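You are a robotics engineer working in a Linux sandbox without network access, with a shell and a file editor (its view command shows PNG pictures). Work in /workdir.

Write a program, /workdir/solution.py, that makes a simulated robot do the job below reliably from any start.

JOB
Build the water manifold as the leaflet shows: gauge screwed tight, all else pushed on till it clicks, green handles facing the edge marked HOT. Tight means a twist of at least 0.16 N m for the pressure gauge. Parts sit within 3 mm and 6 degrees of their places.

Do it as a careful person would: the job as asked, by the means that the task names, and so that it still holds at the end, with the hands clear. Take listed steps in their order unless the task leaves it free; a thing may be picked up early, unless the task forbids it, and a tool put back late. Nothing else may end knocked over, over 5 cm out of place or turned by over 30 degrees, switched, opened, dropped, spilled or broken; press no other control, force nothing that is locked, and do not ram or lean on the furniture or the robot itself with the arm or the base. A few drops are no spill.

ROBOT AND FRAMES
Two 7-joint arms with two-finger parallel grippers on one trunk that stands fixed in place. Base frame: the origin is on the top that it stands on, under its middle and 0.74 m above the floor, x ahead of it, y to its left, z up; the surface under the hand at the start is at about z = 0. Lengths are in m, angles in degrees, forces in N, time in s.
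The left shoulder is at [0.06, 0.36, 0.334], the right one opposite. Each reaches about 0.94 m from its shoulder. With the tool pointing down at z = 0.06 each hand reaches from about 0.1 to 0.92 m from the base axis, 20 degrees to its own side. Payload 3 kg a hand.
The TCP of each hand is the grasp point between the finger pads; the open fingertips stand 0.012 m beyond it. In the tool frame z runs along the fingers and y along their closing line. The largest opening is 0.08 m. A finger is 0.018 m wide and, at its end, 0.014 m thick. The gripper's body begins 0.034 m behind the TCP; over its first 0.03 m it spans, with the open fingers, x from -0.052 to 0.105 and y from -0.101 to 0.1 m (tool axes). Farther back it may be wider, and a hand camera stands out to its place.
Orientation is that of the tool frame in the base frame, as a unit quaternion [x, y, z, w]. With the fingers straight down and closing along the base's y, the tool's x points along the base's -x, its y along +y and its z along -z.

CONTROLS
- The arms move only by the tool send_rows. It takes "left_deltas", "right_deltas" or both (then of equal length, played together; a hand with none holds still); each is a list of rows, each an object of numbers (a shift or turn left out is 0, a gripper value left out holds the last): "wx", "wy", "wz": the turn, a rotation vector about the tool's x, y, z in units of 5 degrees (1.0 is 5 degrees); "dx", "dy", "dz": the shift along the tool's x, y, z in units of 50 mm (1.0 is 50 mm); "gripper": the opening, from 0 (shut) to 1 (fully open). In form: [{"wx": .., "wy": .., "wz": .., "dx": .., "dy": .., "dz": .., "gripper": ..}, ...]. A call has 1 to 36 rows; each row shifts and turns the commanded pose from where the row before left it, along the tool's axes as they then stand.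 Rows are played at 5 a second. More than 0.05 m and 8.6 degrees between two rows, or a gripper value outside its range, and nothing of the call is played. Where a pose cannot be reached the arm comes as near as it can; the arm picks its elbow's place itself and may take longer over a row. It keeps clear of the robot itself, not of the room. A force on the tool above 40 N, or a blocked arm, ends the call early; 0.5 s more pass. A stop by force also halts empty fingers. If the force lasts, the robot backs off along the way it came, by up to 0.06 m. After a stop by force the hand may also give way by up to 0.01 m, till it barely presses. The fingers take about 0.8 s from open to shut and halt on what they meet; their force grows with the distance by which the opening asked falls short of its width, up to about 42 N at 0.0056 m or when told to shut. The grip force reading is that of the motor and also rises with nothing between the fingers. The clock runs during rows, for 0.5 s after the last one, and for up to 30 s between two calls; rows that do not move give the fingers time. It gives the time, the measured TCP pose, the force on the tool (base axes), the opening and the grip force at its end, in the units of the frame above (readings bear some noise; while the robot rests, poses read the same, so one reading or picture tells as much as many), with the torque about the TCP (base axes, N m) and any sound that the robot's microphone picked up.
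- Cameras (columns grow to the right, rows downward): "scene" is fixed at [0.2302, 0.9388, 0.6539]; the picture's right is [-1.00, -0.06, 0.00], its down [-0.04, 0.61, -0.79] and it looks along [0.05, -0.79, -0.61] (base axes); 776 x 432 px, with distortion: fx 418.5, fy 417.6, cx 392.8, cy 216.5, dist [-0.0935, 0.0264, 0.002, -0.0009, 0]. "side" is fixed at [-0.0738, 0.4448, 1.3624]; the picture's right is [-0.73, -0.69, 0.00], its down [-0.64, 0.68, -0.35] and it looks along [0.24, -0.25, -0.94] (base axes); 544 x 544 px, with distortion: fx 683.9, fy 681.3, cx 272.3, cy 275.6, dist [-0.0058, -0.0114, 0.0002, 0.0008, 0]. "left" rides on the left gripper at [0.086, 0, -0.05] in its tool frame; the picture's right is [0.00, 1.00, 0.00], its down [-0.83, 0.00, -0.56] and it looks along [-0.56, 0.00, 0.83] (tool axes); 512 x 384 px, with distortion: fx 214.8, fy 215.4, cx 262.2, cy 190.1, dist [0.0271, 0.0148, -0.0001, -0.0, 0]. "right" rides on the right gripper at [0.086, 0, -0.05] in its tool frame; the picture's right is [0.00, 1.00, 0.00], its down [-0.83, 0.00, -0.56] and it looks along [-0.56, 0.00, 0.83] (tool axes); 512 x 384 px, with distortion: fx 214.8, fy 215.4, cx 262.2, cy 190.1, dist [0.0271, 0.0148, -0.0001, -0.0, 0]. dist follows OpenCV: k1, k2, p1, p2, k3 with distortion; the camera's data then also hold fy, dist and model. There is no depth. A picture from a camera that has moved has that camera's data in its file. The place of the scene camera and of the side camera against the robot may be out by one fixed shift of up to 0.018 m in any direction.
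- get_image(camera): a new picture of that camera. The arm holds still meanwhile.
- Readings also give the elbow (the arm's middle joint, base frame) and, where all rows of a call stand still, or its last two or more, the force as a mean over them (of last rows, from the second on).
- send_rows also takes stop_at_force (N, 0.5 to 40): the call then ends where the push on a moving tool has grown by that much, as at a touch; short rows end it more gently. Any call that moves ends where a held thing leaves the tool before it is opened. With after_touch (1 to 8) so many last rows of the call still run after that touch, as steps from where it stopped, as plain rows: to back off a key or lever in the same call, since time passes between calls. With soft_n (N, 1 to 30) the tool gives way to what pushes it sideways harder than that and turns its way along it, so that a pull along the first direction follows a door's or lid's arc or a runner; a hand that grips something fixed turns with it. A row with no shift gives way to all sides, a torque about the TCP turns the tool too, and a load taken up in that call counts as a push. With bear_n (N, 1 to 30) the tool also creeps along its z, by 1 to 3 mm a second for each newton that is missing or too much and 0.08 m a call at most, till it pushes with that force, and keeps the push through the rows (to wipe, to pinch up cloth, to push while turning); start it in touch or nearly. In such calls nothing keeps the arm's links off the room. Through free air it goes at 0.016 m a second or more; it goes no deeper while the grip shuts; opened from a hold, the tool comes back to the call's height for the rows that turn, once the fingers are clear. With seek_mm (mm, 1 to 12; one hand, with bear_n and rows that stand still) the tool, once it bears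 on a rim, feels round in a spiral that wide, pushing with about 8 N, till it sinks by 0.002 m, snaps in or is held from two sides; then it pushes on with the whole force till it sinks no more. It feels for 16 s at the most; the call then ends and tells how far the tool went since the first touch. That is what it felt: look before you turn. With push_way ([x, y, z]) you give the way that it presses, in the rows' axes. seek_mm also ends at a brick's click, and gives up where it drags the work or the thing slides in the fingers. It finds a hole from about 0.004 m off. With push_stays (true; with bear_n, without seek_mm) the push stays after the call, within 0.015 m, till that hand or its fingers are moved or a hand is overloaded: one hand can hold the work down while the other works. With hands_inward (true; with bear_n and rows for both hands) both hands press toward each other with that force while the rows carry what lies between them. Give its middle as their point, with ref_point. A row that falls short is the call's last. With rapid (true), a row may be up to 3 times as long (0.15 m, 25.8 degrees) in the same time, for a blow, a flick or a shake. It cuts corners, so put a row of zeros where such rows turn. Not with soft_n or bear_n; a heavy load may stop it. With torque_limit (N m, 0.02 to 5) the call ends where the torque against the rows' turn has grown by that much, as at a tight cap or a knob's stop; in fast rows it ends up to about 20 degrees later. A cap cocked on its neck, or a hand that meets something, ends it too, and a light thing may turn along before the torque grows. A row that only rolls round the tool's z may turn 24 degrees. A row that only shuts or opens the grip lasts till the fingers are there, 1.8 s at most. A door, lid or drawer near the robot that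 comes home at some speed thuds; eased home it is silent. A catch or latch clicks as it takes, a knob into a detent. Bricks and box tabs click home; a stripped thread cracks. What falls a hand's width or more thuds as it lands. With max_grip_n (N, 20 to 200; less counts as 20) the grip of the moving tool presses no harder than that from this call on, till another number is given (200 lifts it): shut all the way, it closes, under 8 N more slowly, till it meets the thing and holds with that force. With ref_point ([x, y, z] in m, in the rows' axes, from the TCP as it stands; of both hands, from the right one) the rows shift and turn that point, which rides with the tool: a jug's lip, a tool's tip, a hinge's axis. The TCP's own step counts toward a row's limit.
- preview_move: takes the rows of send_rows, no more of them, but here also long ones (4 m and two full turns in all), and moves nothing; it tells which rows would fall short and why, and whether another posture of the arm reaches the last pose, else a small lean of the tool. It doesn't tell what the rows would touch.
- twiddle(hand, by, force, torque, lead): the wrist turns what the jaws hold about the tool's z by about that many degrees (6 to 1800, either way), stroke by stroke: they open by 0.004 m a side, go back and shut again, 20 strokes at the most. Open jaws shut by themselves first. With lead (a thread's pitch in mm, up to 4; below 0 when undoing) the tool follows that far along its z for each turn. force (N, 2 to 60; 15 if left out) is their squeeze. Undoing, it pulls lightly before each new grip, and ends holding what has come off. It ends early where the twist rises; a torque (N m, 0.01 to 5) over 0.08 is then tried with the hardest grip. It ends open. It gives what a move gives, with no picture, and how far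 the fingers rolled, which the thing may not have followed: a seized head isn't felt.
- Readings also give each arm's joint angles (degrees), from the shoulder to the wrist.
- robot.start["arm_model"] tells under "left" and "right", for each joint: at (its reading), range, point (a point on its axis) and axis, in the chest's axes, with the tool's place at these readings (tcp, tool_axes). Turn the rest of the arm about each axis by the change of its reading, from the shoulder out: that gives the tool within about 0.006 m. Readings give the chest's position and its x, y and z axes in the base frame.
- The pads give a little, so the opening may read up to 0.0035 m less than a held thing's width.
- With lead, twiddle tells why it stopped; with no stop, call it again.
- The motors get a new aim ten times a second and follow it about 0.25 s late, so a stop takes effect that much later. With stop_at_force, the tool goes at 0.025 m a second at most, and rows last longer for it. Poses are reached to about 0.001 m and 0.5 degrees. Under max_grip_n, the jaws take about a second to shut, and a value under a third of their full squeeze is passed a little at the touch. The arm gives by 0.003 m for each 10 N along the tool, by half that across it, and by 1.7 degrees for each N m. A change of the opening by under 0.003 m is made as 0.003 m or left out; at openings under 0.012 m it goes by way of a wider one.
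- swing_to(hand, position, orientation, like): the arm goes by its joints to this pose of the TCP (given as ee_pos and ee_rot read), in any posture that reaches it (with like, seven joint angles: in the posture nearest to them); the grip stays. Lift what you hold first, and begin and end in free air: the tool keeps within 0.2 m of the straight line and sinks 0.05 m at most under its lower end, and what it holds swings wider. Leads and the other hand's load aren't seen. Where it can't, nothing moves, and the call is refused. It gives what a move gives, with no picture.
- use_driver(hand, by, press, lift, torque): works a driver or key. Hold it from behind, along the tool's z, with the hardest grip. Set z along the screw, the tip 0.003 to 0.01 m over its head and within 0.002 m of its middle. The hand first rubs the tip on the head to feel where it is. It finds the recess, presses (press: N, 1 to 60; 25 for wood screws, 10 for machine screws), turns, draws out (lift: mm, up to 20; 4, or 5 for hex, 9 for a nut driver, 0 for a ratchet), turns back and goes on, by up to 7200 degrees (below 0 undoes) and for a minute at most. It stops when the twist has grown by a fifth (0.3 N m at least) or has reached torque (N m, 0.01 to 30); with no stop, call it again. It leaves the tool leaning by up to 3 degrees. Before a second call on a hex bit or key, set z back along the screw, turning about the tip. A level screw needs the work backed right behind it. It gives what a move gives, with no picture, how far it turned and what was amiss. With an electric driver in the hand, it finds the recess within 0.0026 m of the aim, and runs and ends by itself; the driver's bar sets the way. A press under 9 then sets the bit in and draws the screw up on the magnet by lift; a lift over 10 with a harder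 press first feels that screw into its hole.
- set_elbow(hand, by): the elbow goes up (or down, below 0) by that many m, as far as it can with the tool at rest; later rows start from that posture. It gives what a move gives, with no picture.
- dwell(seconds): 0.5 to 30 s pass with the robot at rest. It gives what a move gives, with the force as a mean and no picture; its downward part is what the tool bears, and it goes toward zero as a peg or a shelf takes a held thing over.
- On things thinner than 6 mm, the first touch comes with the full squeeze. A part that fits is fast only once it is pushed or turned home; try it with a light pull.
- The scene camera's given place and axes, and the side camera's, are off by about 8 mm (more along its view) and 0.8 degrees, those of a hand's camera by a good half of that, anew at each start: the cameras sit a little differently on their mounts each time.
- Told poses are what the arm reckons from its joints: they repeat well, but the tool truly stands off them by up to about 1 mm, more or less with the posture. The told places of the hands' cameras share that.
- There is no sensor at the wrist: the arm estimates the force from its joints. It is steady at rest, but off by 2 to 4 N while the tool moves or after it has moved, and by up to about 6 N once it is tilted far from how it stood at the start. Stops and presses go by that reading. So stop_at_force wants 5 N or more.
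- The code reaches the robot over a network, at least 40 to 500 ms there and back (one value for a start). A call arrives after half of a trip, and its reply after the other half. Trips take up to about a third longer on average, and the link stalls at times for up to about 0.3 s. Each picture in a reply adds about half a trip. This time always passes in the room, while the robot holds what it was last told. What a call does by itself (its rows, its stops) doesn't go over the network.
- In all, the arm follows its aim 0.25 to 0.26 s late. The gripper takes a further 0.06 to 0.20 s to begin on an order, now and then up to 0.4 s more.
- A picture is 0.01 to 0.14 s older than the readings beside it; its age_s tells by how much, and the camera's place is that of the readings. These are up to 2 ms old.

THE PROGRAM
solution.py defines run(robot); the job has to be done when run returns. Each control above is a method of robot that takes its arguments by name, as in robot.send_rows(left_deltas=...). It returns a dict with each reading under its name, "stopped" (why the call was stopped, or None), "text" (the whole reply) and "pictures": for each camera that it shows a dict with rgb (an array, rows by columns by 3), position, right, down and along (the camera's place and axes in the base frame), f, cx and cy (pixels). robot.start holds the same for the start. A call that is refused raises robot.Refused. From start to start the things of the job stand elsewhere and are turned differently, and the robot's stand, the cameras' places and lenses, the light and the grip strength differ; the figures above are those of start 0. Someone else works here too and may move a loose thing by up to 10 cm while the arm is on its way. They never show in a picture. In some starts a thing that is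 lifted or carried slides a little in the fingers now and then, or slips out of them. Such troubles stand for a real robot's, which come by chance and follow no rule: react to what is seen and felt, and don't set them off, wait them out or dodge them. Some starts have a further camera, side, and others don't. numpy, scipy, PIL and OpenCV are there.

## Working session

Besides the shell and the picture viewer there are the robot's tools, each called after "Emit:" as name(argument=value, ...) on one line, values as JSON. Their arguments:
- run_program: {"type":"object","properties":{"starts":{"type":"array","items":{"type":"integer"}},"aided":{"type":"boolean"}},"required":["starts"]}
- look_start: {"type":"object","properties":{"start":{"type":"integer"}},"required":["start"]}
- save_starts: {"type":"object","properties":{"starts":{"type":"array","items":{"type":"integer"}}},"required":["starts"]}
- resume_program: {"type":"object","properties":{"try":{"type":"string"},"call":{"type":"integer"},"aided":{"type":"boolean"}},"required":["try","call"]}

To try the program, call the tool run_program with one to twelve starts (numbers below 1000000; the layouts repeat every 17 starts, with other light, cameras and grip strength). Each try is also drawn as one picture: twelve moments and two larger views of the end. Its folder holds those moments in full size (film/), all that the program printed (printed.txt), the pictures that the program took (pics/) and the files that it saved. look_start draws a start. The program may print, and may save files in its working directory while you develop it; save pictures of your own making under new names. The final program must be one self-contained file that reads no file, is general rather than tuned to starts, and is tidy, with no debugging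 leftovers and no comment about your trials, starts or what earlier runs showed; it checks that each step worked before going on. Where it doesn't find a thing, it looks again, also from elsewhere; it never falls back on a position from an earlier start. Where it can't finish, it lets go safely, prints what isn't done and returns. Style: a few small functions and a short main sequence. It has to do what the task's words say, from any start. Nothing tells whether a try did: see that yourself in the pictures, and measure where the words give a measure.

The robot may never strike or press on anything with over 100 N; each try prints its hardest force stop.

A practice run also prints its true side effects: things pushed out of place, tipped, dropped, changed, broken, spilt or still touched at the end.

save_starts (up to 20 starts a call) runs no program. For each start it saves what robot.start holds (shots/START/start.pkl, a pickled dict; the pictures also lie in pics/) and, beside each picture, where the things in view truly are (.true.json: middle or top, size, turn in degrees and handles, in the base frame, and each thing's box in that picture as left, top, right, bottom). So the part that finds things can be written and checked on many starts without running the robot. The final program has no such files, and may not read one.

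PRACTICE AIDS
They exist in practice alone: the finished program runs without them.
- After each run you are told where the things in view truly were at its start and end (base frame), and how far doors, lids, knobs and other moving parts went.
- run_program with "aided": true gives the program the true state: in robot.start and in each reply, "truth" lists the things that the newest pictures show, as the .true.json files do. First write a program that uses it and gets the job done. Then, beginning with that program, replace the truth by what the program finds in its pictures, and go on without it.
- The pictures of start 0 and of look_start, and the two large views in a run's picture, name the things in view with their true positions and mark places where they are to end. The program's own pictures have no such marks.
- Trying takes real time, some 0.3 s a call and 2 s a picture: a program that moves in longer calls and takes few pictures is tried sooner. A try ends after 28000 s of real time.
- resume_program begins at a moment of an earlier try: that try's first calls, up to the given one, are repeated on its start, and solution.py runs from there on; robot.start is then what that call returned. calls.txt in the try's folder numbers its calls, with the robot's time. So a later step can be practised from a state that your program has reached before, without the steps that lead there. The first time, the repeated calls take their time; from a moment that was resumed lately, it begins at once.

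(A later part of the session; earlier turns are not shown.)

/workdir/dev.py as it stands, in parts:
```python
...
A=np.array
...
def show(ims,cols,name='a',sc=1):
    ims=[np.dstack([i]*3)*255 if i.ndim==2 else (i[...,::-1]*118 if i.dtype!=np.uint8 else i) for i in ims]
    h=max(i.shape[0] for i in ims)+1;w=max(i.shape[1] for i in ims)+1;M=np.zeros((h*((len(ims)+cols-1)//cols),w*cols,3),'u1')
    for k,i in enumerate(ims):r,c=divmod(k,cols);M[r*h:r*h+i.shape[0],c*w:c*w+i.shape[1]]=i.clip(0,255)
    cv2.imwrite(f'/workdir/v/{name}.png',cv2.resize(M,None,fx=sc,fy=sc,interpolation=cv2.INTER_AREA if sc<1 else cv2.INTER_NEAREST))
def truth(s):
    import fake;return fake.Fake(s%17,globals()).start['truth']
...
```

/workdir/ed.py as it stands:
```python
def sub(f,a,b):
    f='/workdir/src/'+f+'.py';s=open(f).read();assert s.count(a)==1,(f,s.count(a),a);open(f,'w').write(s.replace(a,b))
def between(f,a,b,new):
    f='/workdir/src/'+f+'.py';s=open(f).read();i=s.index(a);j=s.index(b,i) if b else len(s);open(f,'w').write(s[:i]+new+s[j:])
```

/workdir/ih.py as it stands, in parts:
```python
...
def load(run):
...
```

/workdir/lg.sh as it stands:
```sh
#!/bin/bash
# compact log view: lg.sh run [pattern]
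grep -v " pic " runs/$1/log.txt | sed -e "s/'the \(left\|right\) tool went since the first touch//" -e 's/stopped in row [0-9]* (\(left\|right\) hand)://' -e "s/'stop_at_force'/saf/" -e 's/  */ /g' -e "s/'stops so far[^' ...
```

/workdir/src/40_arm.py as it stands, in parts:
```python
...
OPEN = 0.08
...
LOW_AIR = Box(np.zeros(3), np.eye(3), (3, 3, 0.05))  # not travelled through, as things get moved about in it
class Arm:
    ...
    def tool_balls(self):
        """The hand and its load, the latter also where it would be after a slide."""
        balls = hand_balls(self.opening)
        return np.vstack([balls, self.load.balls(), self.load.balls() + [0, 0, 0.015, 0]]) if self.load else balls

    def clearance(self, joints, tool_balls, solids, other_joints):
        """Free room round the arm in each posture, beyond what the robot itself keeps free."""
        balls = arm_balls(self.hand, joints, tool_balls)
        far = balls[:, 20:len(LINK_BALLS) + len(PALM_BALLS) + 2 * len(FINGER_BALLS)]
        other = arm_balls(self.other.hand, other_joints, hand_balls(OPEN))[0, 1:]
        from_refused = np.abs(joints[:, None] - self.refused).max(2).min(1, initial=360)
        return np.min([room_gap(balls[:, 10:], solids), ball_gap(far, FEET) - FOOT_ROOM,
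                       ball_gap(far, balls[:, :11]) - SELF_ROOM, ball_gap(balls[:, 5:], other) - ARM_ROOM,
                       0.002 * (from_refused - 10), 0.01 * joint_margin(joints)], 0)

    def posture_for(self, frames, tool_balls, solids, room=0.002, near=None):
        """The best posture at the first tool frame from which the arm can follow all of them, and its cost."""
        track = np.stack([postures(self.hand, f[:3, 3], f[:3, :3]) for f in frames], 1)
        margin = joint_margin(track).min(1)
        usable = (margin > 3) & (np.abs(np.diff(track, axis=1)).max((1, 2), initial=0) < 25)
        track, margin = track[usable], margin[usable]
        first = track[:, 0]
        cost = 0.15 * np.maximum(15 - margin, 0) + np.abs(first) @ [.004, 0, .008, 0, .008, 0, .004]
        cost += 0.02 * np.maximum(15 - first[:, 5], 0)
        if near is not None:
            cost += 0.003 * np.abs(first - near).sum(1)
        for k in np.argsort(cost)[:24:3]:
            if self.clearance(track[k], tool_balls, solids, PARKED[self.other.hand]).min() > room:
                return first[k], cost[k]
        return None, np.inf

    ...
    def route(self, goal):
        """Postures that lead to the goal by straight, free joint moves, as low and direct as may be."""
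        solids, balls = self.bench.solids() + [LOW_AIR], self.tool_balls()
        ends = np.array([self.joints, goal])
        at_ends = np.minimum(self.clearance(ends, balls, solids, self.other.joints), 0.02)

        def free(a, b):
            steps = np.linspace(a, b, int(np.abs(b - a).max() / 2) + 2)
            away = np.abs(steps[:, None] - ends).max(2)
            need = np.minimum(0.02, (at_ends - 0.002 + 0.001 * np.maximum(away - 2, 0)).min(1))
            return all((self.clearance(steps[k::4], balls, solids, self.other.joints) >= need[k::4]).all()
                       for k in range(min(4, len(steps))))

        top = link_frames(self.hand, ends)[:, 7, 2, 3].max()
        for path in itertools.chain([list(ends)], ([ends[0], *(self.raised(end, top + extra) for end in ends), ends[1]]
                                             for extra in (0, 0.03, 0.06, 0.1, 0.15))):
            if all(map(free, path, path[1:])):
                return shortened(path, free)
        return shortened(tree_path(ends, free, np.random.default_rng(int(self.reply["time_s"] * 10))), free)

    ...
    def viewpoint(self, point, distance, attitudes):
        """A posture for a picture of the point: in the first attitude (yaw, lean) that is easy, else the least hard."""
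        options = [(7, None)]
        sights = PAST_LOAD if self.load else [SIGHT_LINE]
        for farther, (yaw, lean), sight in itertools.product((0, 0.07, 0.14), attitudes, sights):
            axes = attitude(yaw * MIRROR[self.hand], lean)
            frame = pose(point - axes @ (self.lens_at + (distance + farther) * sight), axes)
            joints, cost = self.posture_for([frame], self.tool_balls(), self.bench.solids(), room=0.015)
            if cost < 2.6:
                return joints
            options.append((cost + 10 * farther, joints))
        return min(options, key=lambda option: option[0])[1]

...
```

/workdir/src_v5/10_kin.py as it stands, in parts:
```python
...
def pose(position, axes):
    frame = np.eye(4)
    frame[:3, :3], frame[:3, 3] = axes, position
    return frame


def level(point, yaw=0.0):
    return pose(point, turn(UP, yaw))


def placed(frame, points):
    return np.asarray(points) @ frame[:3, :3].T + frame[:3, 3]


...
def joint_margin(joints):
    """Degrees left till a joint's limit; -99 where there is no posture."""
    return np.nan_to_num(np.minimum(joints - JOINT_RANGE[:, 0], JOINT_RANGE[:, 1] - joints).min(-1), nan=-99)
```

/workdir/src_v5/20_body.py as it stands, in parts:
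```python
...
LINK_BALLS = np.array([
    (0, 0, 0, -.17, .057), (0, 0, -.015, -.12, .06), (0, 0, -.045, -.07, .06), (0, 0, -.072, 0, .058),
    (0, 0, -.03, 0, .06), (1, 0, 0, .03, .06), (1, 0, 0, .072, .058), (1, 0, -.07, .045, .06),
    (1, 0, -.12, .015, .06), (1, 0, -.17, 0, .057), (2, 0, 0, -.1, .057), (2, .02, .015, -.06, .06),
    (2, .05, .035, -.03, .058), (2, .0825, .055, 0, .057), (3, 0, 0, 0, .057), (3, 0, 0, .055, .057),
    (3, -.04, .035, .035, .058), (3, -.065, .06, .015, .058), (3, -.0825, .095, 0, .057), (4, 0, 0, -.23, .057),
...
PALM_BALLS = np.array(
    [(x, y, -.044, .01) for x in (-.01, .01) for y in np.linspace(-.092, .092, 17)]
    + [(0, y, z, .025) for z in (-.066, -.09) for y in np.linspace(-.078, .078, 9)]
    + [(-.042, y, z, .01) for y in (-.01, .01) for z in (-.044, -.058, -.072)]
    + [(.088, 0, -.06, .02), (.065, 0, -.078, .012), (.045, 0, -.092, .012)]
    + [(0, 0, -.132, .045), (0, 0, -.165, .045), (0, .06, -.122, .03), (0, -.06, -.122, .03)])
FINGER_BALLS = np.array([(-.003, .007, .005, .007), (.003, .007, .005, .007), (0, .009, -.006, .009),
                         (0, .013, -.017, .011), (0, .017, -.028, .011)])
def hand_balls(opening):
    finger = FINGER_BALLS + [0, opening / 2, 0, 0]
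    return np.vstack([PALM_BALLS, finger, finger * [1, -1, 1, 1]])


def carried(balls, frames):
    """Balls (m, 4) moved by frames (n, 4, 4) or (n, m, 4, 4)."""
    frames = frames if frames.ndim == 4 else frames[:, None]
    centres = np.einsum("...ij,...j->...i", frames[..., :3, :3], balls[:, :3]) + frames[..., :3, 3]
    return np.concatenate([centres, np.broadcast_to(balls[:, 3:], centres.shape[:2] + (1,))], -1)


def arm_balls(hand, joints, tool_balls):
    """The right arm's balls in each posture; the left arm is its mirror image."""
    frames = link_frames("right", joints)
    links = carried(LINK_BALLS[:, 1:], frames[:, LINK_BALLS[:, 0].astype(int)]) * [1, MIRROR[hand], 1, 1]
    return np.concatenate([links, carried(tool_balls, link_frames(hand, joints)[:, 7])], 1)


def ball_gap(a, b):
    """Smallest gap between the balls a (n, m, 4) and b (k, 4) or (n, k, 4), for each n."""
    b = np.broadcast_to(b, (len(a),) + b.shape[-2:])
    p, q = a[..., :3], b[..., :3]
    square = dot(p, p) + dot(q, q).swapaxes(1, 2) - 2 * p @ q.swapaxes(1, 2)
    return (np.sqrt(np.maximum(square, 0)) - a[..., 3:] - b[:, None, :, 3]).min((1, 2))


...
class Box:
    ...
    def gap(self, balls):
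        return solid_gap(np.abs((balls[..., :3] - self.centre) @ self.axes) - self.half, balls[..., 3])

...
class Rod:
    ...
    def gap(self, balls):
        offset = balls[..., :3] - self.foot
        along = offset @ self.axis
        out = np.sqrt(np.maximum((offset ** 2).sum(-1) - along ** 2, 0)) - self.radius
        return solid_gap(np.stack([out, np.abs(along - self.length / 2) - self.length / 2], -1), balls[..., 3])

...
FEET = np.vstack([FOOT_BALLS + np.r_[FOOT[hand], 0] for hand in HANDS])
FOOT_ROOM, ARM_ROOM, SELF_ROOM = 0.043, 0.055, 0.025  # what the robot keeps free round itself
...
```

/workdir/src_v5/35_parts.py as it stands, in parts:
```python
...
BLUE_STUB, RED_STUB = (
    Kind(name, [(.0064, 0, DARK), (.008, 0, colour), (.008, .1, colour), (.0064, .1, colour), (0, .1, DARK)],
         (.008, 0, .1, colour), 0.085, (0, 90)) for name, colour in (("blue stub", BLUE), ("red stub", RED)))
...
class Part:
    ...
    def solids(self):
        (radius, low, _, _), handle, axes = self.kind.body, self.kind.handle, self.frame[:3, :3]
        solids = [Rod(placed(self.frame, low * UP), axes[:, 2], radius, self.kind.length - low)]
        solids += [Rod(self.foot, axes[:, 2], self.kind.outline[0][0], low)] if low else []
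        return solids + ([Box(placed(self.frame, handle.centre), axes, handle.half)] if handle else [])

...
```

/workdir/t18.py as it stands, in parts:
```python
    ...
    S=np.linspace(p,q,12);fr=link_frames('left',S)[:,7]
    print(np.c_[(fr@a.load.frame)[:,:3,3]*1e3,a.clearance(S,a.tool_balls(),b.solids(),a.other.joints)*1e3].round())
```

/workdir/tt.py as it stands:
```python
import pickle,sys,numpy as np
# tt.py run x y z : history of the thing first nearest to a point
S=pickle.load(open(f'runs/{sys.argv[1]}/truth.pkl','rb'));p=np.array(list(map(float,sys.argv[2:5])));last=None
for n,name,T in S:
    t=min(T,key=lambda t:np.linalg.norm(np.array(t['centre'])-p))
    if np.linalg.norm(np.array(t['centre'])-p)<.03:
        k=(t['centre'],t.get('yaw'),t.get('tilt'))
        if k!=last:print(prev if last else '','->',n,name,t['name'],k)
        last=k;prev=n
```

```bash
cd /workdir; cat > e9.py <<'EOF'
from ed import *
between('40_arm','    def clearance(self','    def posture_for','''    def clearances(self, joints, tool_balls, solids, other_joints):
        """For each posture, the arm's room to each solid and beyond each thing that the robot itself keeps it from."""
        balls = arm_balls(self.hand, joints, tool_balls)
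        far = balls[:, 20:len(LINK_BALLS) + len(PALM_BALLS) + 2 * len(FINGER_BALLS)]
        other = arm_balls(self.other.hand, other_joints, hand_balls(OPEN))[0, 1:]
        from_refused = np.abs(joints[:, None] - self.refused).max(2).min(1, initial=360)
        return np.transpose([solid.gap(balls[:, 10:]) for solid in solids] + [
            ball_gap(far, FEET) - FOOT_ROOM, ball_gap(far, balls[:, :11]) - SELF_ROOM,
            ball_gap(balls[:, 5:], other) - ARM_ROOM, 0.002 * (from_refused - 10), 0.01 * joint_margin(joints)])

''')
sub('40_arm','if self.clearance(track[k]','if self.clearances(track[k]')
sub('40_arm','''        at_ends = np.minimum(self.clearance(ends, balls, solids, self.other.joints), 0.02)
''','''        at_ends = self.clearances(ends, balls, solids, self.other.joints)
        at_ends = np.minimum(at_ends, np.clip(at_ends.min(1, keepdims=True), 0.008, 0.02))
''')
sub('40_arm','''            away = np.abs(steps[:, None] - ends).max(2)
''','''            away = np.abs(steps[:, None] - ends).max(2, keepdims=True)
''')
sub('40_arm','all((self.clearance(steps','all((self.clearances(steps')
sub('40_arm','self.tool_balls(), self.bench.solids(), room=0.015)','self.tool_balls(), self.bench.solids() + [LOW_AIR], room=0.015)')
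EOF
python e9.py; sed -i 's/a.clearance(S,a.tool_balls(),b.solids(),a.other.joints)/a.clearances(S,a.tool_balls(),b.solids(),a.other.joints).min(1)/' t18.py; python t18.py | tail -42 | tr '\n' ' ' | cut -c1-1500; echo; cat > t19.py <<'EOF'
from dev import *
MOUNT=pose([.0864,0,-.0505],np.transpose([[0,1,0],[-.827,0,-.562],[-.562,0,.827]]))
def tool_of(f):
    j=json.load(open(f));return pose(j['position'],np.transpose([j['right'],j['down'],j['along']]))@inverse(MOUNT)
fs=sorted(glob.glob('runs/026_start11/pics/*_left.json'))
T=tool_of(fs[-1]);R=T[:3,:3];print(fs[-1],T[:3,3],round(np.degrees(np.arctan2(-R[0,1],R[1,1]))),round(np.degrees(np.arcsin(R[2,0]))))
for z in (.025,.02):
  T[:3,3]=[.224,.441,z]
  p=Part(BLUE_STUB,level(A([.231,.532,0])));hb=carried(hand_balls(.042),T[None])[0]
  g=[p.solids()[0].gap(x[None,None])[0] for x in hb];k=np.argmin(g);print(z,g[k],hand_balls(.042)[k])
  print(placed(inverse(T),[[.231,.524,.1],[.231,.532,.1],[.231,.54,.1]]))
EOF
python t19.py; ls runs/026_start11/film
```

```text
view [ -3. -17.   3. 160.   1.  67.  -1.] [316. 362. 179.] (0, 30) [-27.  12. -11. 134.   3.  77.  -1.] (40, 42) [340. 580. 145.] [[ -3. -17.   3. 160.   1.  67.  -1.]  [ 27.   3. -66. 131.   3.  90.  -1.]  [-27.  12. -11. 134.   3.  77.  -1.]] [[333. 362.  96.  30.]  [341. 370. 101.  32.]  [347. 381. 106.  37.]  [352. 395. 109.  44.]  [356. 412. 113.  56.]  [359. 432. 116.  71.]  [360. 453. 119.  67.]  [359. 476. 123.  46.]  [357. 501. 128.  28.]  [353. 527. 135.  24.]  [347. 553. 143.  33.]  [340. 580. 154.  53.]] [[340. 580. 154.  53.]  [340. 583. 148.  50.]  [340. 585. 140.  45.]  [340. 587. 132.  40.]  [340. 588. 124.  35.]  [340. 589. 115.  32.]  [339. 589. 106.  30.]  [339. 588.  97.  30.]  [339. 587.  87.  30.]  [339. 585.  78.  30.]  [339. 583.  69.  31.]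  [340. 580.  60.  28.]] 

runs/026_start11/pics/216_left.json [0.224 0.44  0.09 ] 60 30
0.025 0.005018004740620835 [ 0.     0.039 -0.09   0.025]
[[-0.028  0.035 -0.103]
 [-0.034  0.039 -0.106]
 [-0.04   0.043 -0.109]]
0.02 0.00397288456023364 [ 0.     0.    -0.132  0.045]
[[-0.026  0.035 -0.107]
 [-0.032  0.039 -0.11 ]
 [-0.038  0.043 -0.114]]
00_0s.png
01_21s.png
02_36s.png
03_56s.png
04_104s.png
05_127s.png
06_232s.png
07_272s.png
08_324s.png
09_394s.png
10_438s.png
11_487s.png
```

```bash
cd /workdir; ./lg.sh 026_start5 '' 150 | awk '/## stick/{f=1} f{print}' | grep -E '^##' | grep -v -E 'shift|frames' | head -44;  python tt.py 026_start5 .235 -.195 .05 | head -12; python tt.py 026_start5 .3 -.195 .05 | head
```

```text
## stick left arrestor
## hover arrestor 0.46 [ 0.301 -0.194 0. ] | est [ 299.1 -194.9 0. ] 90.0 true arrestor [ 300. -195. 53.] -98.0 0
## TREE 8
## load arrestor TRUE [1. 0.5 0.2] tilt 29
## followed [0.166 0.428 0. ] 0.558 | est [162.6 427.4 0. ] 90.0 true end stop [163. 428. 15.] -97.0 0
## TREE 26
## load arrestor SLID TRUE [ 7.1 2. -2.6] tilt 15
## TREE 2
## load arrestor TRUE [0. 0.6 0.6] tilt 15
## followed [0.184 0.406 0. ] 0.523 | est [185.4 406.7 0. ] 90.0 true end stop [186. 407. 15.] -97.0 0
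## TREE 4
## load arrestor SLID TRUE [ 3.5 0.8 -1. ] tilt 24
## load arrestor SLID TRUE [ 3. 0.6 -0.9] tilt 22
## load arrestor SLID TRUE [2.8 0.7 0.1] tilt 17
## load arrestor SLID TRUE [2.6 0.7 0.9] tilt 15
## TREE 0
## load arrestor TRUE [ 2.9 0.5 24.9] tilt 14
## followed [0.207 0.428 0. ] 0.392 | est [196.5 417.9 0. ] 90.0 true end stop [197. 417. 15.] -93.0 0
## load arrestor TRUE [ 2.8 -2.2 25.3] tilt 13
## followed [0.218 0.439 0. ] 0.428 | est [195.9 416.6 0. ] 90.0 true end stop [197. 417. 15.] -93.0 0
## TREE 4
## load arrestor SLID TRUE [-4.4 0.5 24.8] tilt 6
## load arrestor TRUE [-4. 0.8 35.9] tilt 6
## put down [ 0.301 -0.194 0. ] 0.136
## followed [ 0.301 -0.194 0. ] 0.143 | est [ 293. -193.6 0. ] 90.0 true arrestor [ 260. -183. 31.] -110.0 90
## TROUBLE the arrestor is not where it was 
## rough arrestor 0.432 [ 0.264 -0.185 0.03 ] 90.475
## found arrestor 0.422 mid [ 263.9 -185. 30.7] axis [-0.94 0.35 0. ] x [-0. 0. -1.]
## found arrestor 0.23 mid [ 237.6 -175.7 29.3] axis [ 0.94 -0.33 0.05] x [ 0.05 -0.02 -1. ]
## found arrestor 0.228 mid [ 266.7 -191.3 19.5] axis [-0.95 0.2 -0.23] x [ 0.22 -0.06 -0.97]
## found arrestor 0.206 mid [ 259.9 -183.5 31.1] axis [-0.94 0.34 -0.06] x [ 0.06 -0.02 -1. ]
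## odd [('arrestor', [0.226, -0.186, 0.054], -107.0, 18), ('arrestor', [0.261, -0.181, 0.031], -116.0, 90)]
## rough arrestor 0.197 [ 0.22 -0.197 0.048] 0.0
## rough arrestor 0.167 [ 0.27 -0.004 0.067] 0.0
## rough arrestor 0.14 [ 0.191 -0.222 0.033] 66.125
## rough arrestor 0.112 [ 0.233 -0.192 0.052] 105.344
## TREE 38
## rough arrestor 0.306 [0.259 0.364 0.081] 64.591
## odd [('arrestor', [0.226, -0.186, 0.054], -107.0, 18), ('arrestor', [0.261, -0.181, 0.031], -116.0, 90)]
## rough arrestor 0.145 [0.371 0.374 0.071] 47.599
## rough arrestor 0.119 [0.251 0.335 0.079] 98.303
## rough arrestor 0.289 [0.259 0.014 0.085] 75.537
## OFF right [ 75. -2. -10. 148. -1. 34. -45.] [-18. 0. 18. -0. 1. 0. -1.]
## found arrestor 0.106 mid [274.2 58.2 76.2] axis [ 0.96 0.03 -0.28] x [-0.28 -0. -0.96]
 -> 1 swing_to copper hammer arrestor ([0.235, -0.195, 0.053], -98.0, 0)
267 -> 268 send_rows copper hammer arrestor ([0.227, -0.197, 0.054], -100.0, 11)
268 -> 269 send_rows copper hammer arrestor ([0.228, -0.197, 0.054], -100.0, 11)
286 -> 287 swing_to copper hammer arrestor ([0.227, -0.196, 0.054], -101.0, 12)
288 -> 289 swing_to copper hammer arrestor ([0.227, -0.186, 0.054], -106.0, 17)
290 -> 291 swing_to copper hammer arrestor ([0.226, -0.186, 0.054], -107.0, 18)
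1026 -> 1027 swing_to copper hammer arrestor ([0.226, -0.186, 0.054], -106.0, 17)
1029 -> 1030 swing_to copper hammer arrestor ([0.235, -0.2, 0.054], -105.0, 6)
1030 -> 1031 swing_to copper hammer arrestor ([0.236, -0.202, 0.054], -105.0, 10)
 -> 1 swing_to copper hammer arrestor ([0.3, -0.195, 0.053], -98.0, 0)
```

```bash
cd /workdir; ./lg.sh 026_start7 '' 170 | awk '/## TROUBLE/{f=1} f{print}' | grep -E '^##' | grep -v -E 'shift|frames|rough|TREE' | awk '/found/{n++; if(n>1)next} !/found/{n=0} {print}' | head -42; ./lg.sh 026_start7 '' 170 | grep -B8 'TROUBLE' | cut -c1-150
```

```text
## TROUBLE the valve slipped out of the left hand 
## OFF left [ 75. 3. 2. 151. -0. 26. -173.] [-13. 0. 12. 0. -2. -0. 1.]
## found valve 0.441 mid [166.1 -83.8 12.5] axis [-0.83 -0.55 -0.04] x [-0.53 0.82 -0.22]
## odd [('ed valve', [0.163, -0.08, 0.011], -57.0, 90), ('ipe stub', [0.335, 0.535, 0.05], -79.0, 11)]
## hover valve 0.416 [ 0.398 -0.057 0. ] | est [398.1 -57.1 0. ] -88.2 true ed valve [392. -58. 30.] -89.0 0
## fit left valve on cold port 3
## load valve TRUE [-0.1 -0.6 0.2] 0 tilt 0
## pushed True [ 1.122 -0.672 0.001]
## handle 0.482 | est [363.6 219.5 60. ] -89.5 true ed valve [358. 219. 91.] -90.0 2
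## hover valve 0.44 [ 0.297 -0.057 0. ] | est [297.6 -55.8 0. ] -77.8 true ed valve [291. -58. 30.] -77.0 0
## fit right valve on cold port 4
## load valve TRUE [-1.4 -1. -0.3] 1 tilt 0
## pushed True [ 1.225 0.842 -0.4 ]
## handle 0.015 | est [363.8 162.1 60. ] -90.0 true ed valve [358. 161. 90.] -89.0 2
## hover valve 0.361 [ 0.102 0.028 -0. ] | est [102.1 27.8 -0. ] 266.2 true ed valve [96. 25. 30.] -71.0 0
## fit right valve on hot port 2
## load valve TRUE [-0.5 -2.4 0.2] 23 tilt 0
## pushed True [ 0.485 -0.48 0.3 ]
## handle 23.649 | est [268.4 278.5 60. ] -66.3 true ed valve [262. 275. 90.] -67.0 1
## correct right valve on hot port 2
## hover valve 0.468 [0.268 0.278 0.06 ] | est [269. 277.9 60. ] -67.8 true ed valve [262. 275. 90.] -67.0 1
## handle 0.673 | est [268.5 277.8 60. ] 269.3 true ed valve [262. 277. 90.] -89.0 1
## OFF right [-27. -2. 73. 147. 6. 63. 3.] [ 12. 1. -12. 0. -1. -0. 1.]
## hover valve 0.42 [ 0.288 -0.117 -0. ] | est [ 288.4 -117.4 -0. ] -69.7 true ed valve [ 282. -120. 30.] -68.0 0
## fit right valve on hot port 4
## load valve TRUE [-1.3 0.2 0.7] 2 tilt 0
## pushed True [0.955 0.148 1.2 ]
## handle 1.677 | est [268.3 162. 60. ] -88.3 true ed valve [262. 161. 91.] -88.0 1
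## hover valve 0.383 [ 0.191 -0.067 0.014] | est [190.8 -68. 13.6] 212.3 true ed valve [163. -80. 11.] -57.0 90
## load valve TRUE [-0.2 -0.1 -0.1] 84 tilt 88
## put down [ 0.161 -0.06 0.013] 90.011
## OFF left [ 84. 1. -5. 145. 0. 34. 79.] [-16. 0. 16. -0. -1. -0. 0.]
## OFF left [ 42. 0. 36. 146. 0. 34. 23.] [ 24. 0. -24. -0. 0. 0. -0.]
## OFF left [ 16. -0. 61. 146. 1. 34. -33.] [ 48. 0. -48. 0. -1. -0. 1.]
## OFF left [ 84. 1. -6. 144. 1. 34. -126.] [-22. -0. 22. 0. -1. -0. 1.]
## found valve 0.421 mid [154.9 -87.8 12.9] axis [-0.18 -0.98 -0.03] x [-0.96 0.19 -0.19]
## odd [('ed valve', [0.149, -0.088, 0.011], -11.0, 90), ('ipe stub', [0.335, 0.535, 0.05], -79.0, 11)]
## hover valve 0.392 [ 0.16 -0.058 0.014] | est [160.1 -58.5 13.9] 259.5 true ed valve [149. -88. 11.] -11.0 90
## load valve TRUE [-0. -0.6 0.5] 83 tilt 88
## put down [ 0.15 -0.06 0.013] 90.015
## OFF left [ 45. 1. 32. 145. 1. 34. -80.] [-24. 0. 23. -0. -0. 0. 0.]
## OFF left [ 69. 1. 8. 144. 1. 34. -126.] [-23. 0. 23. 0. -1. -0. 1.]
228 send l {saf: 24} t571 [364.1 277.5 160.2] F [-0.4 1.9 -2.2] w 0.042 0.0 
## handle 3.345 | est [363.8 277.8 60. ] 266.7 true ed valve [358. 277. 91.] -93.0 2
231 send l g0.52 t575 [429.7 276.9 152.5] F [-2.4 1.8 -1.3] w 0.042 0.1 
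## hover valve 0.425 [ 0.199 -0.054 0. ] | est [198.6 -53.3 0. ] 240.0 true ed valve [193. -52. 30.] -121.0 0
235 send l t581 [198.8 -53.5 117.9] F [ 0.3 1.2 -0.2] w 0.042 0.0 
236 send l {saf: 12} t585 [198. -53.2 47.7] F [-0.7 0. -0.3] w 0.042 0.0 
237 send l g0.00 t586 [198.1 -53.2 48. ] F [-0.3 -0.4 0.2] w 0.0256 36.6 
238 send l {saf: 12} t588 [198.3 -53.1 91. ] F [-0.6 0.9 -1. ] w 0.0 25.6 [' the held thing left the tool']
## TROUBLE the valve slipped out of the left hand 
--
## found valve 0.275 mid [154.7 -89.5 12.5] axis [-0.15 0.99 0.02] x [-0.97 -0.14 -0.18]
## odd [('ed valve', [0.149, -0.092, 0.011], 9.0, 90), ('ipe stub', [0.335, 0.535, 0.05], -79.0, 11)]
1088 send l g0.52 t3010 [146.1 -64.2 101. ] F [ 1.1 0.8 -1.2] w 0.042 0.2 
## hover valve 0.381 [ 0.15 -0.06 0.015] | est [150.2 -59.9 15.1] -82.0 true ed valve [149. -92. 11.] 9.0 90
1094 send l t3020 [ 158.4 -117.2 84.5] F [-0.2 0. -0.6] w 0.042 0.1 
1095 send l {saf: 12} t3024 [ 159.3 -117.3 14.1] F [-0.2 -0.1 -0.7] w 0.042 0.0 
1096 send l g0.00 t3025 [ 159.3 -117.3 14.4] F [-0.4 -0.3 -0.5] w 0.024 35.9 
1097 send l {saf: 12} t3027 [ 158.3 -117.4 48.9] F [ 0.7 0.2 -2.1] w 0.0 24.4 [' the held thing left the tool']
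## TROUBLE the valve slipped out of the left hand 
```

```bash
cd /workdir; ./lg.sh 026_start5 '' 130 | awk '/## stick/{f=1} f{print} /TROUBLE/{if(f)exit}' | sed -e 's/## //' -e 's/arrestor/arr/' | head -75; grep -B1 "## shift arr" runs/026_start5/log.txt | grep pic | tr '\n' ';'
```

```text
stick left arr
156 send l g0.47 t434 [290.6 734.7 365.7] F [-0.9 -0.6 -1. ] w 0.0382 0.0 
hover arr 0.46 [ 0.301 -0.194 0. ] | est [ 299.1 -194.9 0. ] 90.0 true arrestor [ 300. -195. 53.] -98.0 0
161 send l t445 [ 299.3 -195. 142.4] F [-0.9 0.7 -0.4] w 0.0382 0.1 
162 send l {saf: 12} t448 [ 299. -194.9 87.2] F [-0.9 0.6 -0.6] w 0.0382 0.1 
163 send l g0.00 t449 [ 299. -194.9 87. ] F [-1.1 0.3 -0.7] w 0.0214 32.6 
164 send l {saf: 12} t452 [ 299. -194.6 142.1] F [-0.4 -1.2 -1.3] w 0.0214 32.7 
TREE 8
shift arr 1.5 0.0 0.456 0.443
shift arr 0.0 -1.0 0.465 0.451
load arr TRUE [1. 0.5 0.2] tilt 29
179 send l {saf: 12} t473 [207.2 367.6 85.2] F [ 0.2 -0.3 0.3] w 0.0212 33.0 
180 send l {saf: 12} t476 [207.3 402.1 85.8] F [-0.7 -1.7 -0.4] w 0.0212 33.0 
181 send l t477 [206.8 397.9 86.2] F [-0.5 -0.7 -0.5] w 0.0212 32.9 
182 send l {saf: 24} t480 [206.8 397.9 136.1] F [ 0.3 -0.3 0.4] w 0.0212 32.9 
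followed [0.166 0.428 0. ] 0.558 | est [162.6 427.4 0. ] 90.0 true end stop [163. 428. 15.] -97.0 0
TREE 26
shift arr 5.0 0.0 0.215 0.104
shift arr 0.0 -14.0 0.389 0.105
load arr SLID TRUE [ 7.1 2. -2.6] tilt 15
TREE 2
shift arr 0.0 0.0 0.393 0.393
shift arr 0.0 -0.5 0.396 0.385
load arr TRUE [0. 0.6 0.6] tilt 15
198 send l {saf: 12} t510 [157.1 465. 90.8] F [-2.8 0. 0.5] w 0.0212 33.8 
199 send l {saf: 12} t513 [182.4 440.7 91.2] F [-3. 0. 0.2] w 0.0212 33.2 
200 send l t514 [178.7 443.1 90.8] F [-2.5 -0.5 0.2] w 0.0212 32.7 
201 send l {saf: 24} t516 [178.6 443.3 140.9] F [-1.7 0.5 -0.6] w 0.0212 32.6 
followed [0.184 0.406 0. ] 0.523 | est [185.4 406.7 0. ] 90.0 true end stop [186. 407. 15.] -97.0 0
TREE 4
shift arr 7.5 0.0 0.273 0.198
shift arr 0.0 -3.5 0.291 0.195
load arr SLID TRUE [ 3.5 0.8 -1. ] tilt 24
shift arr 12.5 0.0 0.238 0.21
shift arr 0.0 -5.0 0.276 0.209
load arr SLID TRUE [ 3. 0.6 -0.9] tilt 22
shift arr 9.5 0.0 0.241 0.215
shift arr 0.0 -3.5 0.257 0.213
load arr SLID TRUE [2.8 0.7 0.1] tilt 17
shift arr 25.0 0.0 0.247 0.226
shift arr 0.0 0.5 0.221 0.22
load arr SLID TRUE [2.6 0.7 0.9] tilt 15
TREE 0
shift arr -4.0 -0.0 0.236 0.221
shift arr 0.0 1.0 0.232 0.227
load arr TRUE [ 2.9 0.5 24.9] tilt 14
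226 send l {saf: 12} t556 [184.7 385.6 115.6] F [ 0.7 -0.4 1.6] w 0.0212 32.8 
227 send l {saf: 12} t559 [209. 411. 116.4] F [-2. -1.8 2.3] w 0.0212 32.6 
228 send l t560 [207.8 408.1 117.2] F [-0.1 1.2 6.3] w 0.0212 32.9 
229 send l {saf: 24} t562 [205.8 407.5 165.8] F [-2.3 0.1 -0.3] w 0.0212 33.2 
followed [0.207 0.428 0. ] 0.392 | est [196.5 417.9 0. ] 90.0 true end stop [197. 417. 15.] -93.0 0
shift arr -4.0 -0.0 0.215 0.198
shift arr 0.0 1.0 0.204 0.199
load arr TRUE [ 2.8 -2.2 25.3] tilt 13
242 send l {saf: 12} t584 [193.1 377.6 115.6] F [-0.9 -0.6 -1.3] w 0.0212 32.9 
243 send l {saf: 12} t587 [218.4 402.1 115.1] F [-1.5 -0.8 -1.4] w 0.0212 33.0 
244 send l t588 [215.2 399.8 115.2] F [-1.2 -0.5 -1.1] w 0.0212 33.1 
245 send l {saf: 24} t590 [214.8 399.1 165.3] F [-1.8 -0.8 -2. ] w 0.0212 33.5 
followed [0.218 0.439 0. ] 0.428 | est [195.9 416.6 0. ] 90.0 true end stop [197. 417. 15.] -93.0 0
TREE 4
shift arr 11.5 0.0 0.294 0.264
shift arr 0.0 1.5 0.3 0.266
load arr SLID TRUE [-4.4 0.5 24.8] tilt 6
shift arr -4.0 -0.0 0.28 0.278
shift arr 0.0 0.5 0.279 0.274
load arr TRUE [-4. 0.8 35.9] tilt 6
put down [ 0.301 -0.194 0. ] 0.136
266 send l {saf: 12} t617 [ 293.2 -194.1 151.9] F [-1.3 -0.7 -0.1] w 0.0212 32.6 
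267 send l {saf: 6} t621 [ 292.8 -194.6 118.6] F [-0.7 0.3 -0.1] w 0.0212 32.9 
268 send l g0.47 t622 [ 292.8 -194.6 118.7] F [-0.6 0.6 0.9] w 0.0382 0.1 
269 send l {saf: 24} t626 [ 293.7 -193.9 188.4] F [-0.4 0.4 -0.3] w 0.0382 0.0 
followed [ 0.301 -0.194 0. ] 0.143 | est [ 293. -193.6 0. ] 90.0 true arr [ 260. -183. 31.] -110.0 90
TROUBLE the arr is not where it was 
178 pic 32 left;190 pic 34 left;197 pic 35 left;210 pic 37 left;213 pic 38 left;215 pic 39 left;217 pic 40 left;225 pic 41 left;241 pic 44 left;263 pic 47 left;265 pic 48 left;
```

```bash
cd /workdir; cat > t20.py <<'EOF'
from dev import *
import re,sys
run=sys.argv[1];want=list(map(int,sys.argv[2:]))
S={n:T for n,_,T in pickle.load(open(f'runs/{run}/truth.pkl','rb'))}
fs=sorted((f for f in glob.glob(f'runs/{run}/pics/*t.png') if '/000_' not in f),key=lambda f:int(f.split('/')[-1].split('_')[0]))
calls={int(m[2]):int(m[1]) for l in open(f'runs/{run}/log.txt') if (m:=re.match(r'(\d+) pic (\d+)',l))}
MOUNT=pose([.0864,0,-.0505],np.transpose([[0,1,0],[-.827,0,-.562],[-.562,0,.827]]))
ims=[]
for k in want:
    f=fs[k-1];j=json.load(open(f[:-4]+'.json'));T=pose(j['position'],np.transpose([j['right'],j['down'],j['along']]))@inverse(MOUNT)
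    t=min(S[calls[k]],key=lambda t:norm(A(t['centre'])-T[:3,3]));R=T[:3,:3]
    print(k,f[-14:],'lean',round(np.degrees(np.arcsin(R[2,0]))),t['name'],(placed(inverse(T),t['centre'])*1e3).round(1),t.get('tilt'),t.get('yaw'))
    ims.append(cv2.imread(f)[110:384,150:370])
show(ims,len(ims),'a',1.3)
EOF
python t20.py 026_start5 32 34 35 37 38 39 40
```

```text
32 s/208_left.png lean 45 copper hammer arrestor [-9.2  0.3 32. ] 29 -98.0
34 s/221_left.png lean 44 copper hammer arrestor [-15.3  -0.5  29.6] 15 -86.0
35 s/228_left.png lean 45 copper hammer arrestor [-15.6   0.2  29.3] 15 -56.0
37 s/242_left.png lean 60 copper hammer arrestor [-19.    0.5  27.2] 24 -101.0
38 s/245_left.png lean 60 copper hammer arrestor [-19.9   0.6  26.5] 22 -100.0
39 s/247_left.png lean 60 copper hammer arrestor [-21.7   0.4  24.4] 17 -100.0
40 s/249_left.png lean 60 copper hammer arrestor [-22.2   0.1  23. ] 15 -100.0
```

View /workdir/v/a.png

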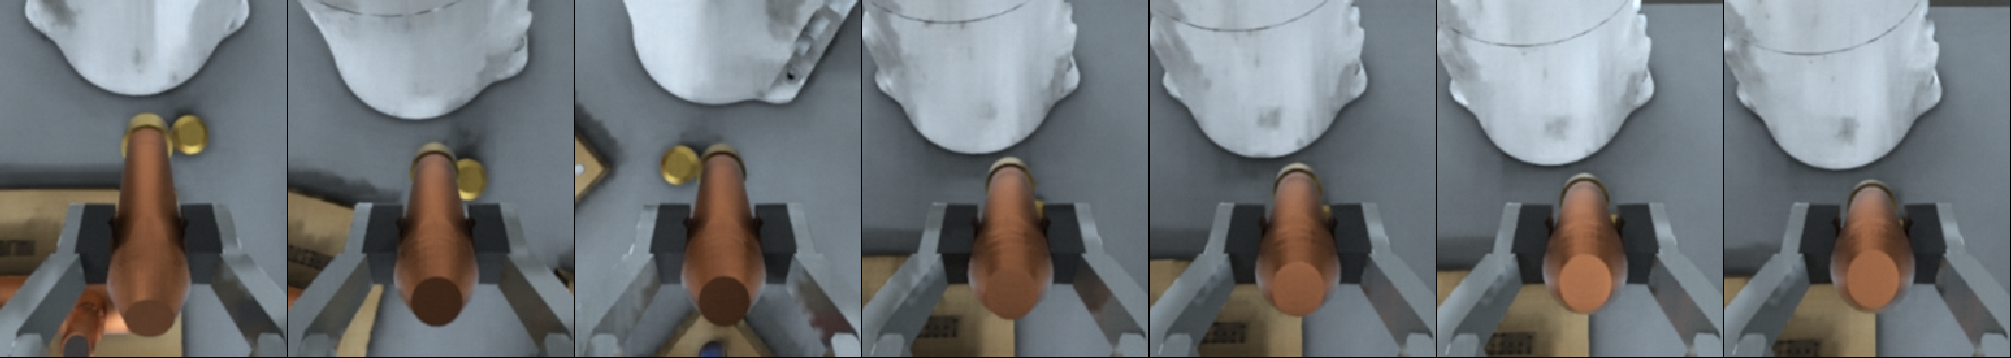

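```bash
cd /workdir; for f in runs/02[2-6]*/log.txt; do awk -v r=$(echo $f | cut -d/ -f2) '/## shift/{s=s" |"$(NF-3)" "$(NF-2)" "$(NF-1)" "$NF} /## load/{ if($0~/SLID/ ) print r, $3,$4, s, "=>", substr($0,index($0,"TRUE")); else { if(match($0,/TRUE \[[^]]*\]/)){t=substr($0,RSTART+6,RLENGTH-7); n=split(t,a," "); if(a[3]>3||a[3]<-3||a[1]>3||a[1]<-3||a[2]>3||a[2]<-3) print r,"MISSED",$3,$4,s,"=>",substr($0,index($0,"TRUE"))}}; s=""}' $f; done | sed -e 's/  */ /g' | cut -c1-150
```

```text
022_start14 arrestor SLID => TRUE [ 1. 0.1 -17.7] tilt 0
022_start15 MISSED red stub => TRUE [ 3.2 -1.9 0.3] tilt 30
022_start15 red stub => TRUE [ 3.9 -0.2 -2.1] tilt 23
022_start15 MISSED red stub => TRUE [-1.1 -1.2 9.5] tilt 7
022_start5 red stub => TRUE [ 7.4 0.5 -3. ] tilt 17
022_start5 red stub => TRUE [ 8.6 -2.1 11.6] tilt 15
022_start5 MISSED red stub => TRUE [-1.3 0.3 18.8] tilt 15
022_start5 arrestor SLID => TRUE [ 3.9 -0.8 -1.6] tilt 24
022_start5 MISSED arrestor TRUE => TRUE [2.1 0.1 5.6] tilt 9
022_start5 MISSED arrestor TRUE => TRUE [1.8 0. 6. ] tilt 6
025_start10 arrestor SLID |4.5 0.0 0.41 0.365 |0.0 -1.5 0.402 0.365 => TRUE [ 0.9 -0.4 0.2] tilt 29
025_start10 MISSED arrestor TRUE |0.0 0.0 0.376 0.376 |0.0 0.0 0.367 0.367 => TRUE [ 0.6 -0. 4.2] tilt 28
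025_start10 MISSED arrestor TRUE |-1.5 -0.0 0.482 0.462 |0.0 -0.5 0.473 0.463 => TRUE [-1.3 1. 4.1] tilt 1
025_start14 arrestor SLID |4.0 0.0 0.34 0.327 |0.0 -1.5 0.34 0.329 => TRUE [-0.9 1.1 -0.9] tilt 30
025_start14 MISSED arrestor TRUE |-1.0 -0.0 0.35 0.348 |0.0 0.0 0.34 0.34 => TRUE [-0.8 1.3 3.4] tilt 30
025_start14 MISSED arrestor TRUE |-0.5 -0.0 0.465 0.464 |0.0 1.0 0.501 0.464 => TRUE [-1.4 0.2 3.1] tilt 0
025_start14 valve SLID |3.0 0.0 0.453 0.353 => TRUE [-0.9 0.1 -0.2] -2 tilt 0
025_start14 MISSED valve TRUE |-1.5 -0.0 0.45 0.425 => TRUE [-0.4 -0.1 3.1] -2 tilt 0
025_start14 valve SLID |3.0 0.0 0.443 0.361 => TRUE [ 1.3 -0.6 0.1] 4 tilt 1
025_start14 valve SLID |4.0 0.0 0.475 0.303 => TRUE [-0.3 -1.4 0.2] 5 tilt 1
025_start14 MISSED valve TRUE |0.5 0.0 0.477 0.475 => TRUE [-0.3 -2.1 4.1] 5 tilt 1
025_start14 arrestor SLID |15.0 0.0 0.388 0.306 |0.0 2.5 0.316 0.306 => TRUE [ -0.3 -0.6 -10.7] tilt 2
025_start14 MISSED arrestor TRUE |-1.0 -0.0 0.38 0.375 |0.0 -0.5 0.375 0.371 => TRUE [ 0.6 -0.1 4.8] tilt 2
025_start15 arrestor SLID |23.0 0.0 0.308 0.164 |0.0 -7.5 0.232 0.165 => TRUE [ 3.3 0.5 -1. ] tilt 20
025_start15 MISSED arrestor TRUE |1.0 0.0 0.291 0.277 |0.0 0.5 0.273 0.272 => TRUE [-7.5 -2.5 20. ] tilt 11
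025_start15 arrestor SLID |3.5 0.0 0.553 0.373 |0.0 6.0 0.605 0.369 => TRUE [ 2.5 0.7 -0.4] tilt 10
025_start15 valve SLID |3.0 0.0 0.497 0.392 => TRUE [-1. -0.2 0.1] 2 tilt 1
025_start15 MISSED valve TRUE |0.0 0.0 0.492 0.492 => TRUE [-1. -0.2 3.1] 2 tilt 1
025_start5 arrestor SLID |1.0 0.0 0.234 0.232 |0.0 -8.0 0.334 0.234 => TRUE [ 4.4 3.2 -0.5] tilt 8
025_start5 end stop |4.5 0.0 0.485 0.132 => TRUE [ 2.6 -0.5 -4.7] tilt 4
026_start11 red stub |8.0 0.0 0.364 0.101 => TRUE [ 3.5 1.6 -0.6] tilt 7
026_start11 MISSED red stub |-1.5 -0.0 0.372 0.326 => TRUE [4. 0.8 7.4] tilt 7
026_start11 MISSED red stub |-4.0 -0.0 0.336 0.156 => TRUE [-0.2 0. 7.6] tilt 2
026_start12 red stub |3.0 0.0 0.379 0.293 => TRUE [1.8 0.8 0.4] tilt 4
026_start13 valve SLID |3.0 0.0 0.418 0.357 => TRUE [-0. -0.9 -0.4] -1 tilt 0
026_start13 blue stub |24.0 0.0 0.363 0.249 => TRUE [ 0.6 0.1 -24.1] tilt 0
026_start13 red stub |10.5 0.0 0.345 0.181 => TRUE [ 0.3 0.6 -12.8] tilt 0
026_start13 red stub |5.5 0.0 0.44 0.303 => TRUE [ 1.2 -0.1 0.7] tilt 0
026_start13 MISSED red stub |1.5 0.0 0.479 0.465 => TRUE [ 0.9 -1.3 6.2] tilt 0
026_start16 arrestor SLID |-0.5 -0.0 0.374 0.374 |0.0 -3.5 0.484 0.381 => TRUE [2.5 0.3 0.7] tilt 3
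026_start16 valve SLID |4.0 0.0 0.448 0.313 => TRUE [-1.6 0.8 -1. ] -2 tilt 0
026_start16 MISSED valve TRUE |-0.5 -0.0 0.453 0.45 => TRUE [-2.2 0.4 3.5] -2 tilt 0
026_start16 red stub |19.0 0.0 0.362 0.207 => TRUE [ 0.5 -0.9 -17.9] tilt 0
026_start16 red stub |23.5 0.0 0.378 0.277 => TRUE [ 0.5 0.3 -22.9] tilt 1
026_start5 arrestor SLID |5.0 0.0 0.215 0.104 |0.0 -14.0 0.389 0.105 => TRUE [ 7.1 2. -2.6] tilt 15
026_start5 arrestor SLID |7.5 0.0 0.273 0.198 |0.0 -3.5 0.291 0.195 => TRUE [ 3.5 0.8 -1. ] tilt 24
026_start5 arrestor SLID |12.5 0.0 0.238 0.21 |0.0 -5.0 0.276 0.209 => TRUE [ 3. 0.6 -0.9] tilt 22
026_start5 arrestor SLID |9.5 0.0 0.241 0.215 |0.0 -3.5 0.257 0.213 => TRUE [2.8 0.7 0.1] tilt 17
026_start5 arrestor SLID |25.0 0.0 0.247 0.226 |0.0 0.5 0.221 0.22 => TRUE [2.6 0.7 0.9] tilt 15
026_start5 MISSED arrestor TRUE |-4.0 -0.0 0.236 0.221 |0.0 1.0 0.232 0.227 => TRUE [ 2.9 0.5 24.9] tilt 14
026_start5 MISSED arrestor TRUE |-4.0 -0.0 0.215 0.198 |0.0 1.0 0.204 0.199 => TRUE [ 2.8 -2.2 25.3] tilt 13
026_start5 arrestor SLID |11.5 0.0 0.294 0.264 |0.0 1.5 0.3 0.266 => TRUE [-4.4 0.5 24.8] tilt 6
026_start5 MISSED arrestor TRUE |-4.0 -0.0 0.28 0.278 |0.0 0.5 0.279 0.274 => TRUE [-4. 0.8 35.9] tilt 6
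026_start7 end stop |14.0 0.0 0.29 0.128 => ## load end stop SLID
```

```bash
cd /workdir; ./lg.sh 026_start13 '' 140 | grep -B5 -A9 'TROUBLE' | grep -v -E 'frames|rough|odd|OFF|TREE' | sed -e 's/## //' | cut -c1-130
```

```text
147 send r t388 [196.4 438.2 85.1] F [-1.5 2.1 0.6] w 0.0215 35.5 
148 send r {saf: 24} t390 [195.7 437.4 135.1] F [ 0.2 -0.1 -2.3] w 0.0215 35.0 
followed [0.152 0.487 0. ] 0.433 | est [154. 486.6 0. ] 90.0 true end stop [155. 487. 15.] -124.0 0
160 swin r t405 [497. 48.2 271.1] F [-0.9 -1.7 0.5] w 0.0 26.0 ['heard: thud', 'stopped (right hand): the held thing left the tool
TROUBLE the arrestor slipped out of the right hand 
found arrestor 0.557 mid [534.8 -13.5 13.3] axis [ 0.27 -0.96 -0.04] x [-0.02 0.04 -1. ]
found arrestor 0.554 mid [534.8 -13.5 13.2] axis [ 0.27 -0.96 -0.04] x [-0.01 0.04 -1. ]
found arrestor 0.292 mid [542.1 -39.4 11. ] axis [-0.27 0.96 0.1 ] x [-0.02 0.1 -0.99]
found arrestor 0.288 mid [536.2 -18.8 12.8] axis [ 0.26 -0.97 0. ] x [ 0. -0. -1.]
185 send l g0.52 t470 [290.9 734.4 365.3] F [ 1.1 0. -0.1] w 0.0422 0.0 
--
hover valve 0.41 [ 0.405 -0.096 -0. ] | est [405.3 -96.5 -0. ] 261.9 true ed valve [399. -96. 30.] -99.0 0
314 send r t657 [404.9 -96.4 118.2] F [ 0.5 -1. -0.6] w 0.0425 0.0 
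315 send r {saf: 12} t661 [405.2 -96.4 48.7] F [-0.1 0.6 1.3] w 0.0425 0.1 
316 send r g0.00 t662 [405.1 -96.3 48.5] F [-0.3 0.6 1.3] w 0.0259 35.4 
317 send r {saf: 12} t664 [405.6 -96.6 82.9] F [ 1.1 -0.9 -1.5] w 0.0 27.4 [' the held thing left the tool']
TROUBLE the valve slipped out of the right hand 
found valve 0.41 mid [413.7 -98.4 30. ] axis [0. 0. 1.] x [-0.99 0.15 0. ]
found valve 0.144 mid [413.4 -95.2 30. ] axis [ 0. 0. -1.] x [-1. -0. -0.]
337 send r g0.52 t722 [ 405.3 -122.6 116.8] F [-1.5 -0.7 -1.7] w 0.0422 0.1 
hover valve 0.409 [ 0.414 -0.098 -0. ] | est [414.4 -98.2 -0. ] 263.9 true ed valve [408. -98. 30.] -99.0 0
344 send r t732 [413.8 -98.1 118.5] F [-0.4 0.2 -1.3] w 0.0422 0.0 
--
672 send l {saf: 12} t1229 [284.7 528.9 85.2] F [ 0.7 -3.3 -0.5] w 0.0318 0.1 
673 send l g0.00 t1230 [284.6 528.9 85.2] F [ 0.7 -3.3 -0.4] w 0.0152 35.2 
674 send l {saf: 12} t1233 [284.2 528.5 140. ] F [ 2.2 -1.7 -2.1] w 0.0152 35.1 
fit left red stub on hot port 4
678 swin l t1238 [329.9 404.3 317.2] F [ 1.2 -2.6 -2.1] w 0.0 26.8 ['heard: thud', 'stopped (left hand): the held thing left the t
TROUBLE the red stub slipped out of the left hand 
found red stub 0.611 mid [516.2 483.2 7.4] axis [ 0.95 -0.3 -0. ] x [-0. 0. -1.]
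found red stub 0.611 mid [516.2 483.2 7.3] axis [-0.95 0.3 0. ] x [-0. 0. -1.]
found red stub 0.611 mid [516. 483.2 7.4] axis [-0.95 0.3 -0. ] x [ 0. -0. -1.]
found red stub 0.496 mid [520.3 481.8 7.6] axis [ 0.95 -0.3 -0. ] x [-0. -0. -1.]
698 send l g0.40 t1286 [505.8 508.8 93.9] F [ 2.6 -1.1 -0.1] w 0.0318 0.1 
```

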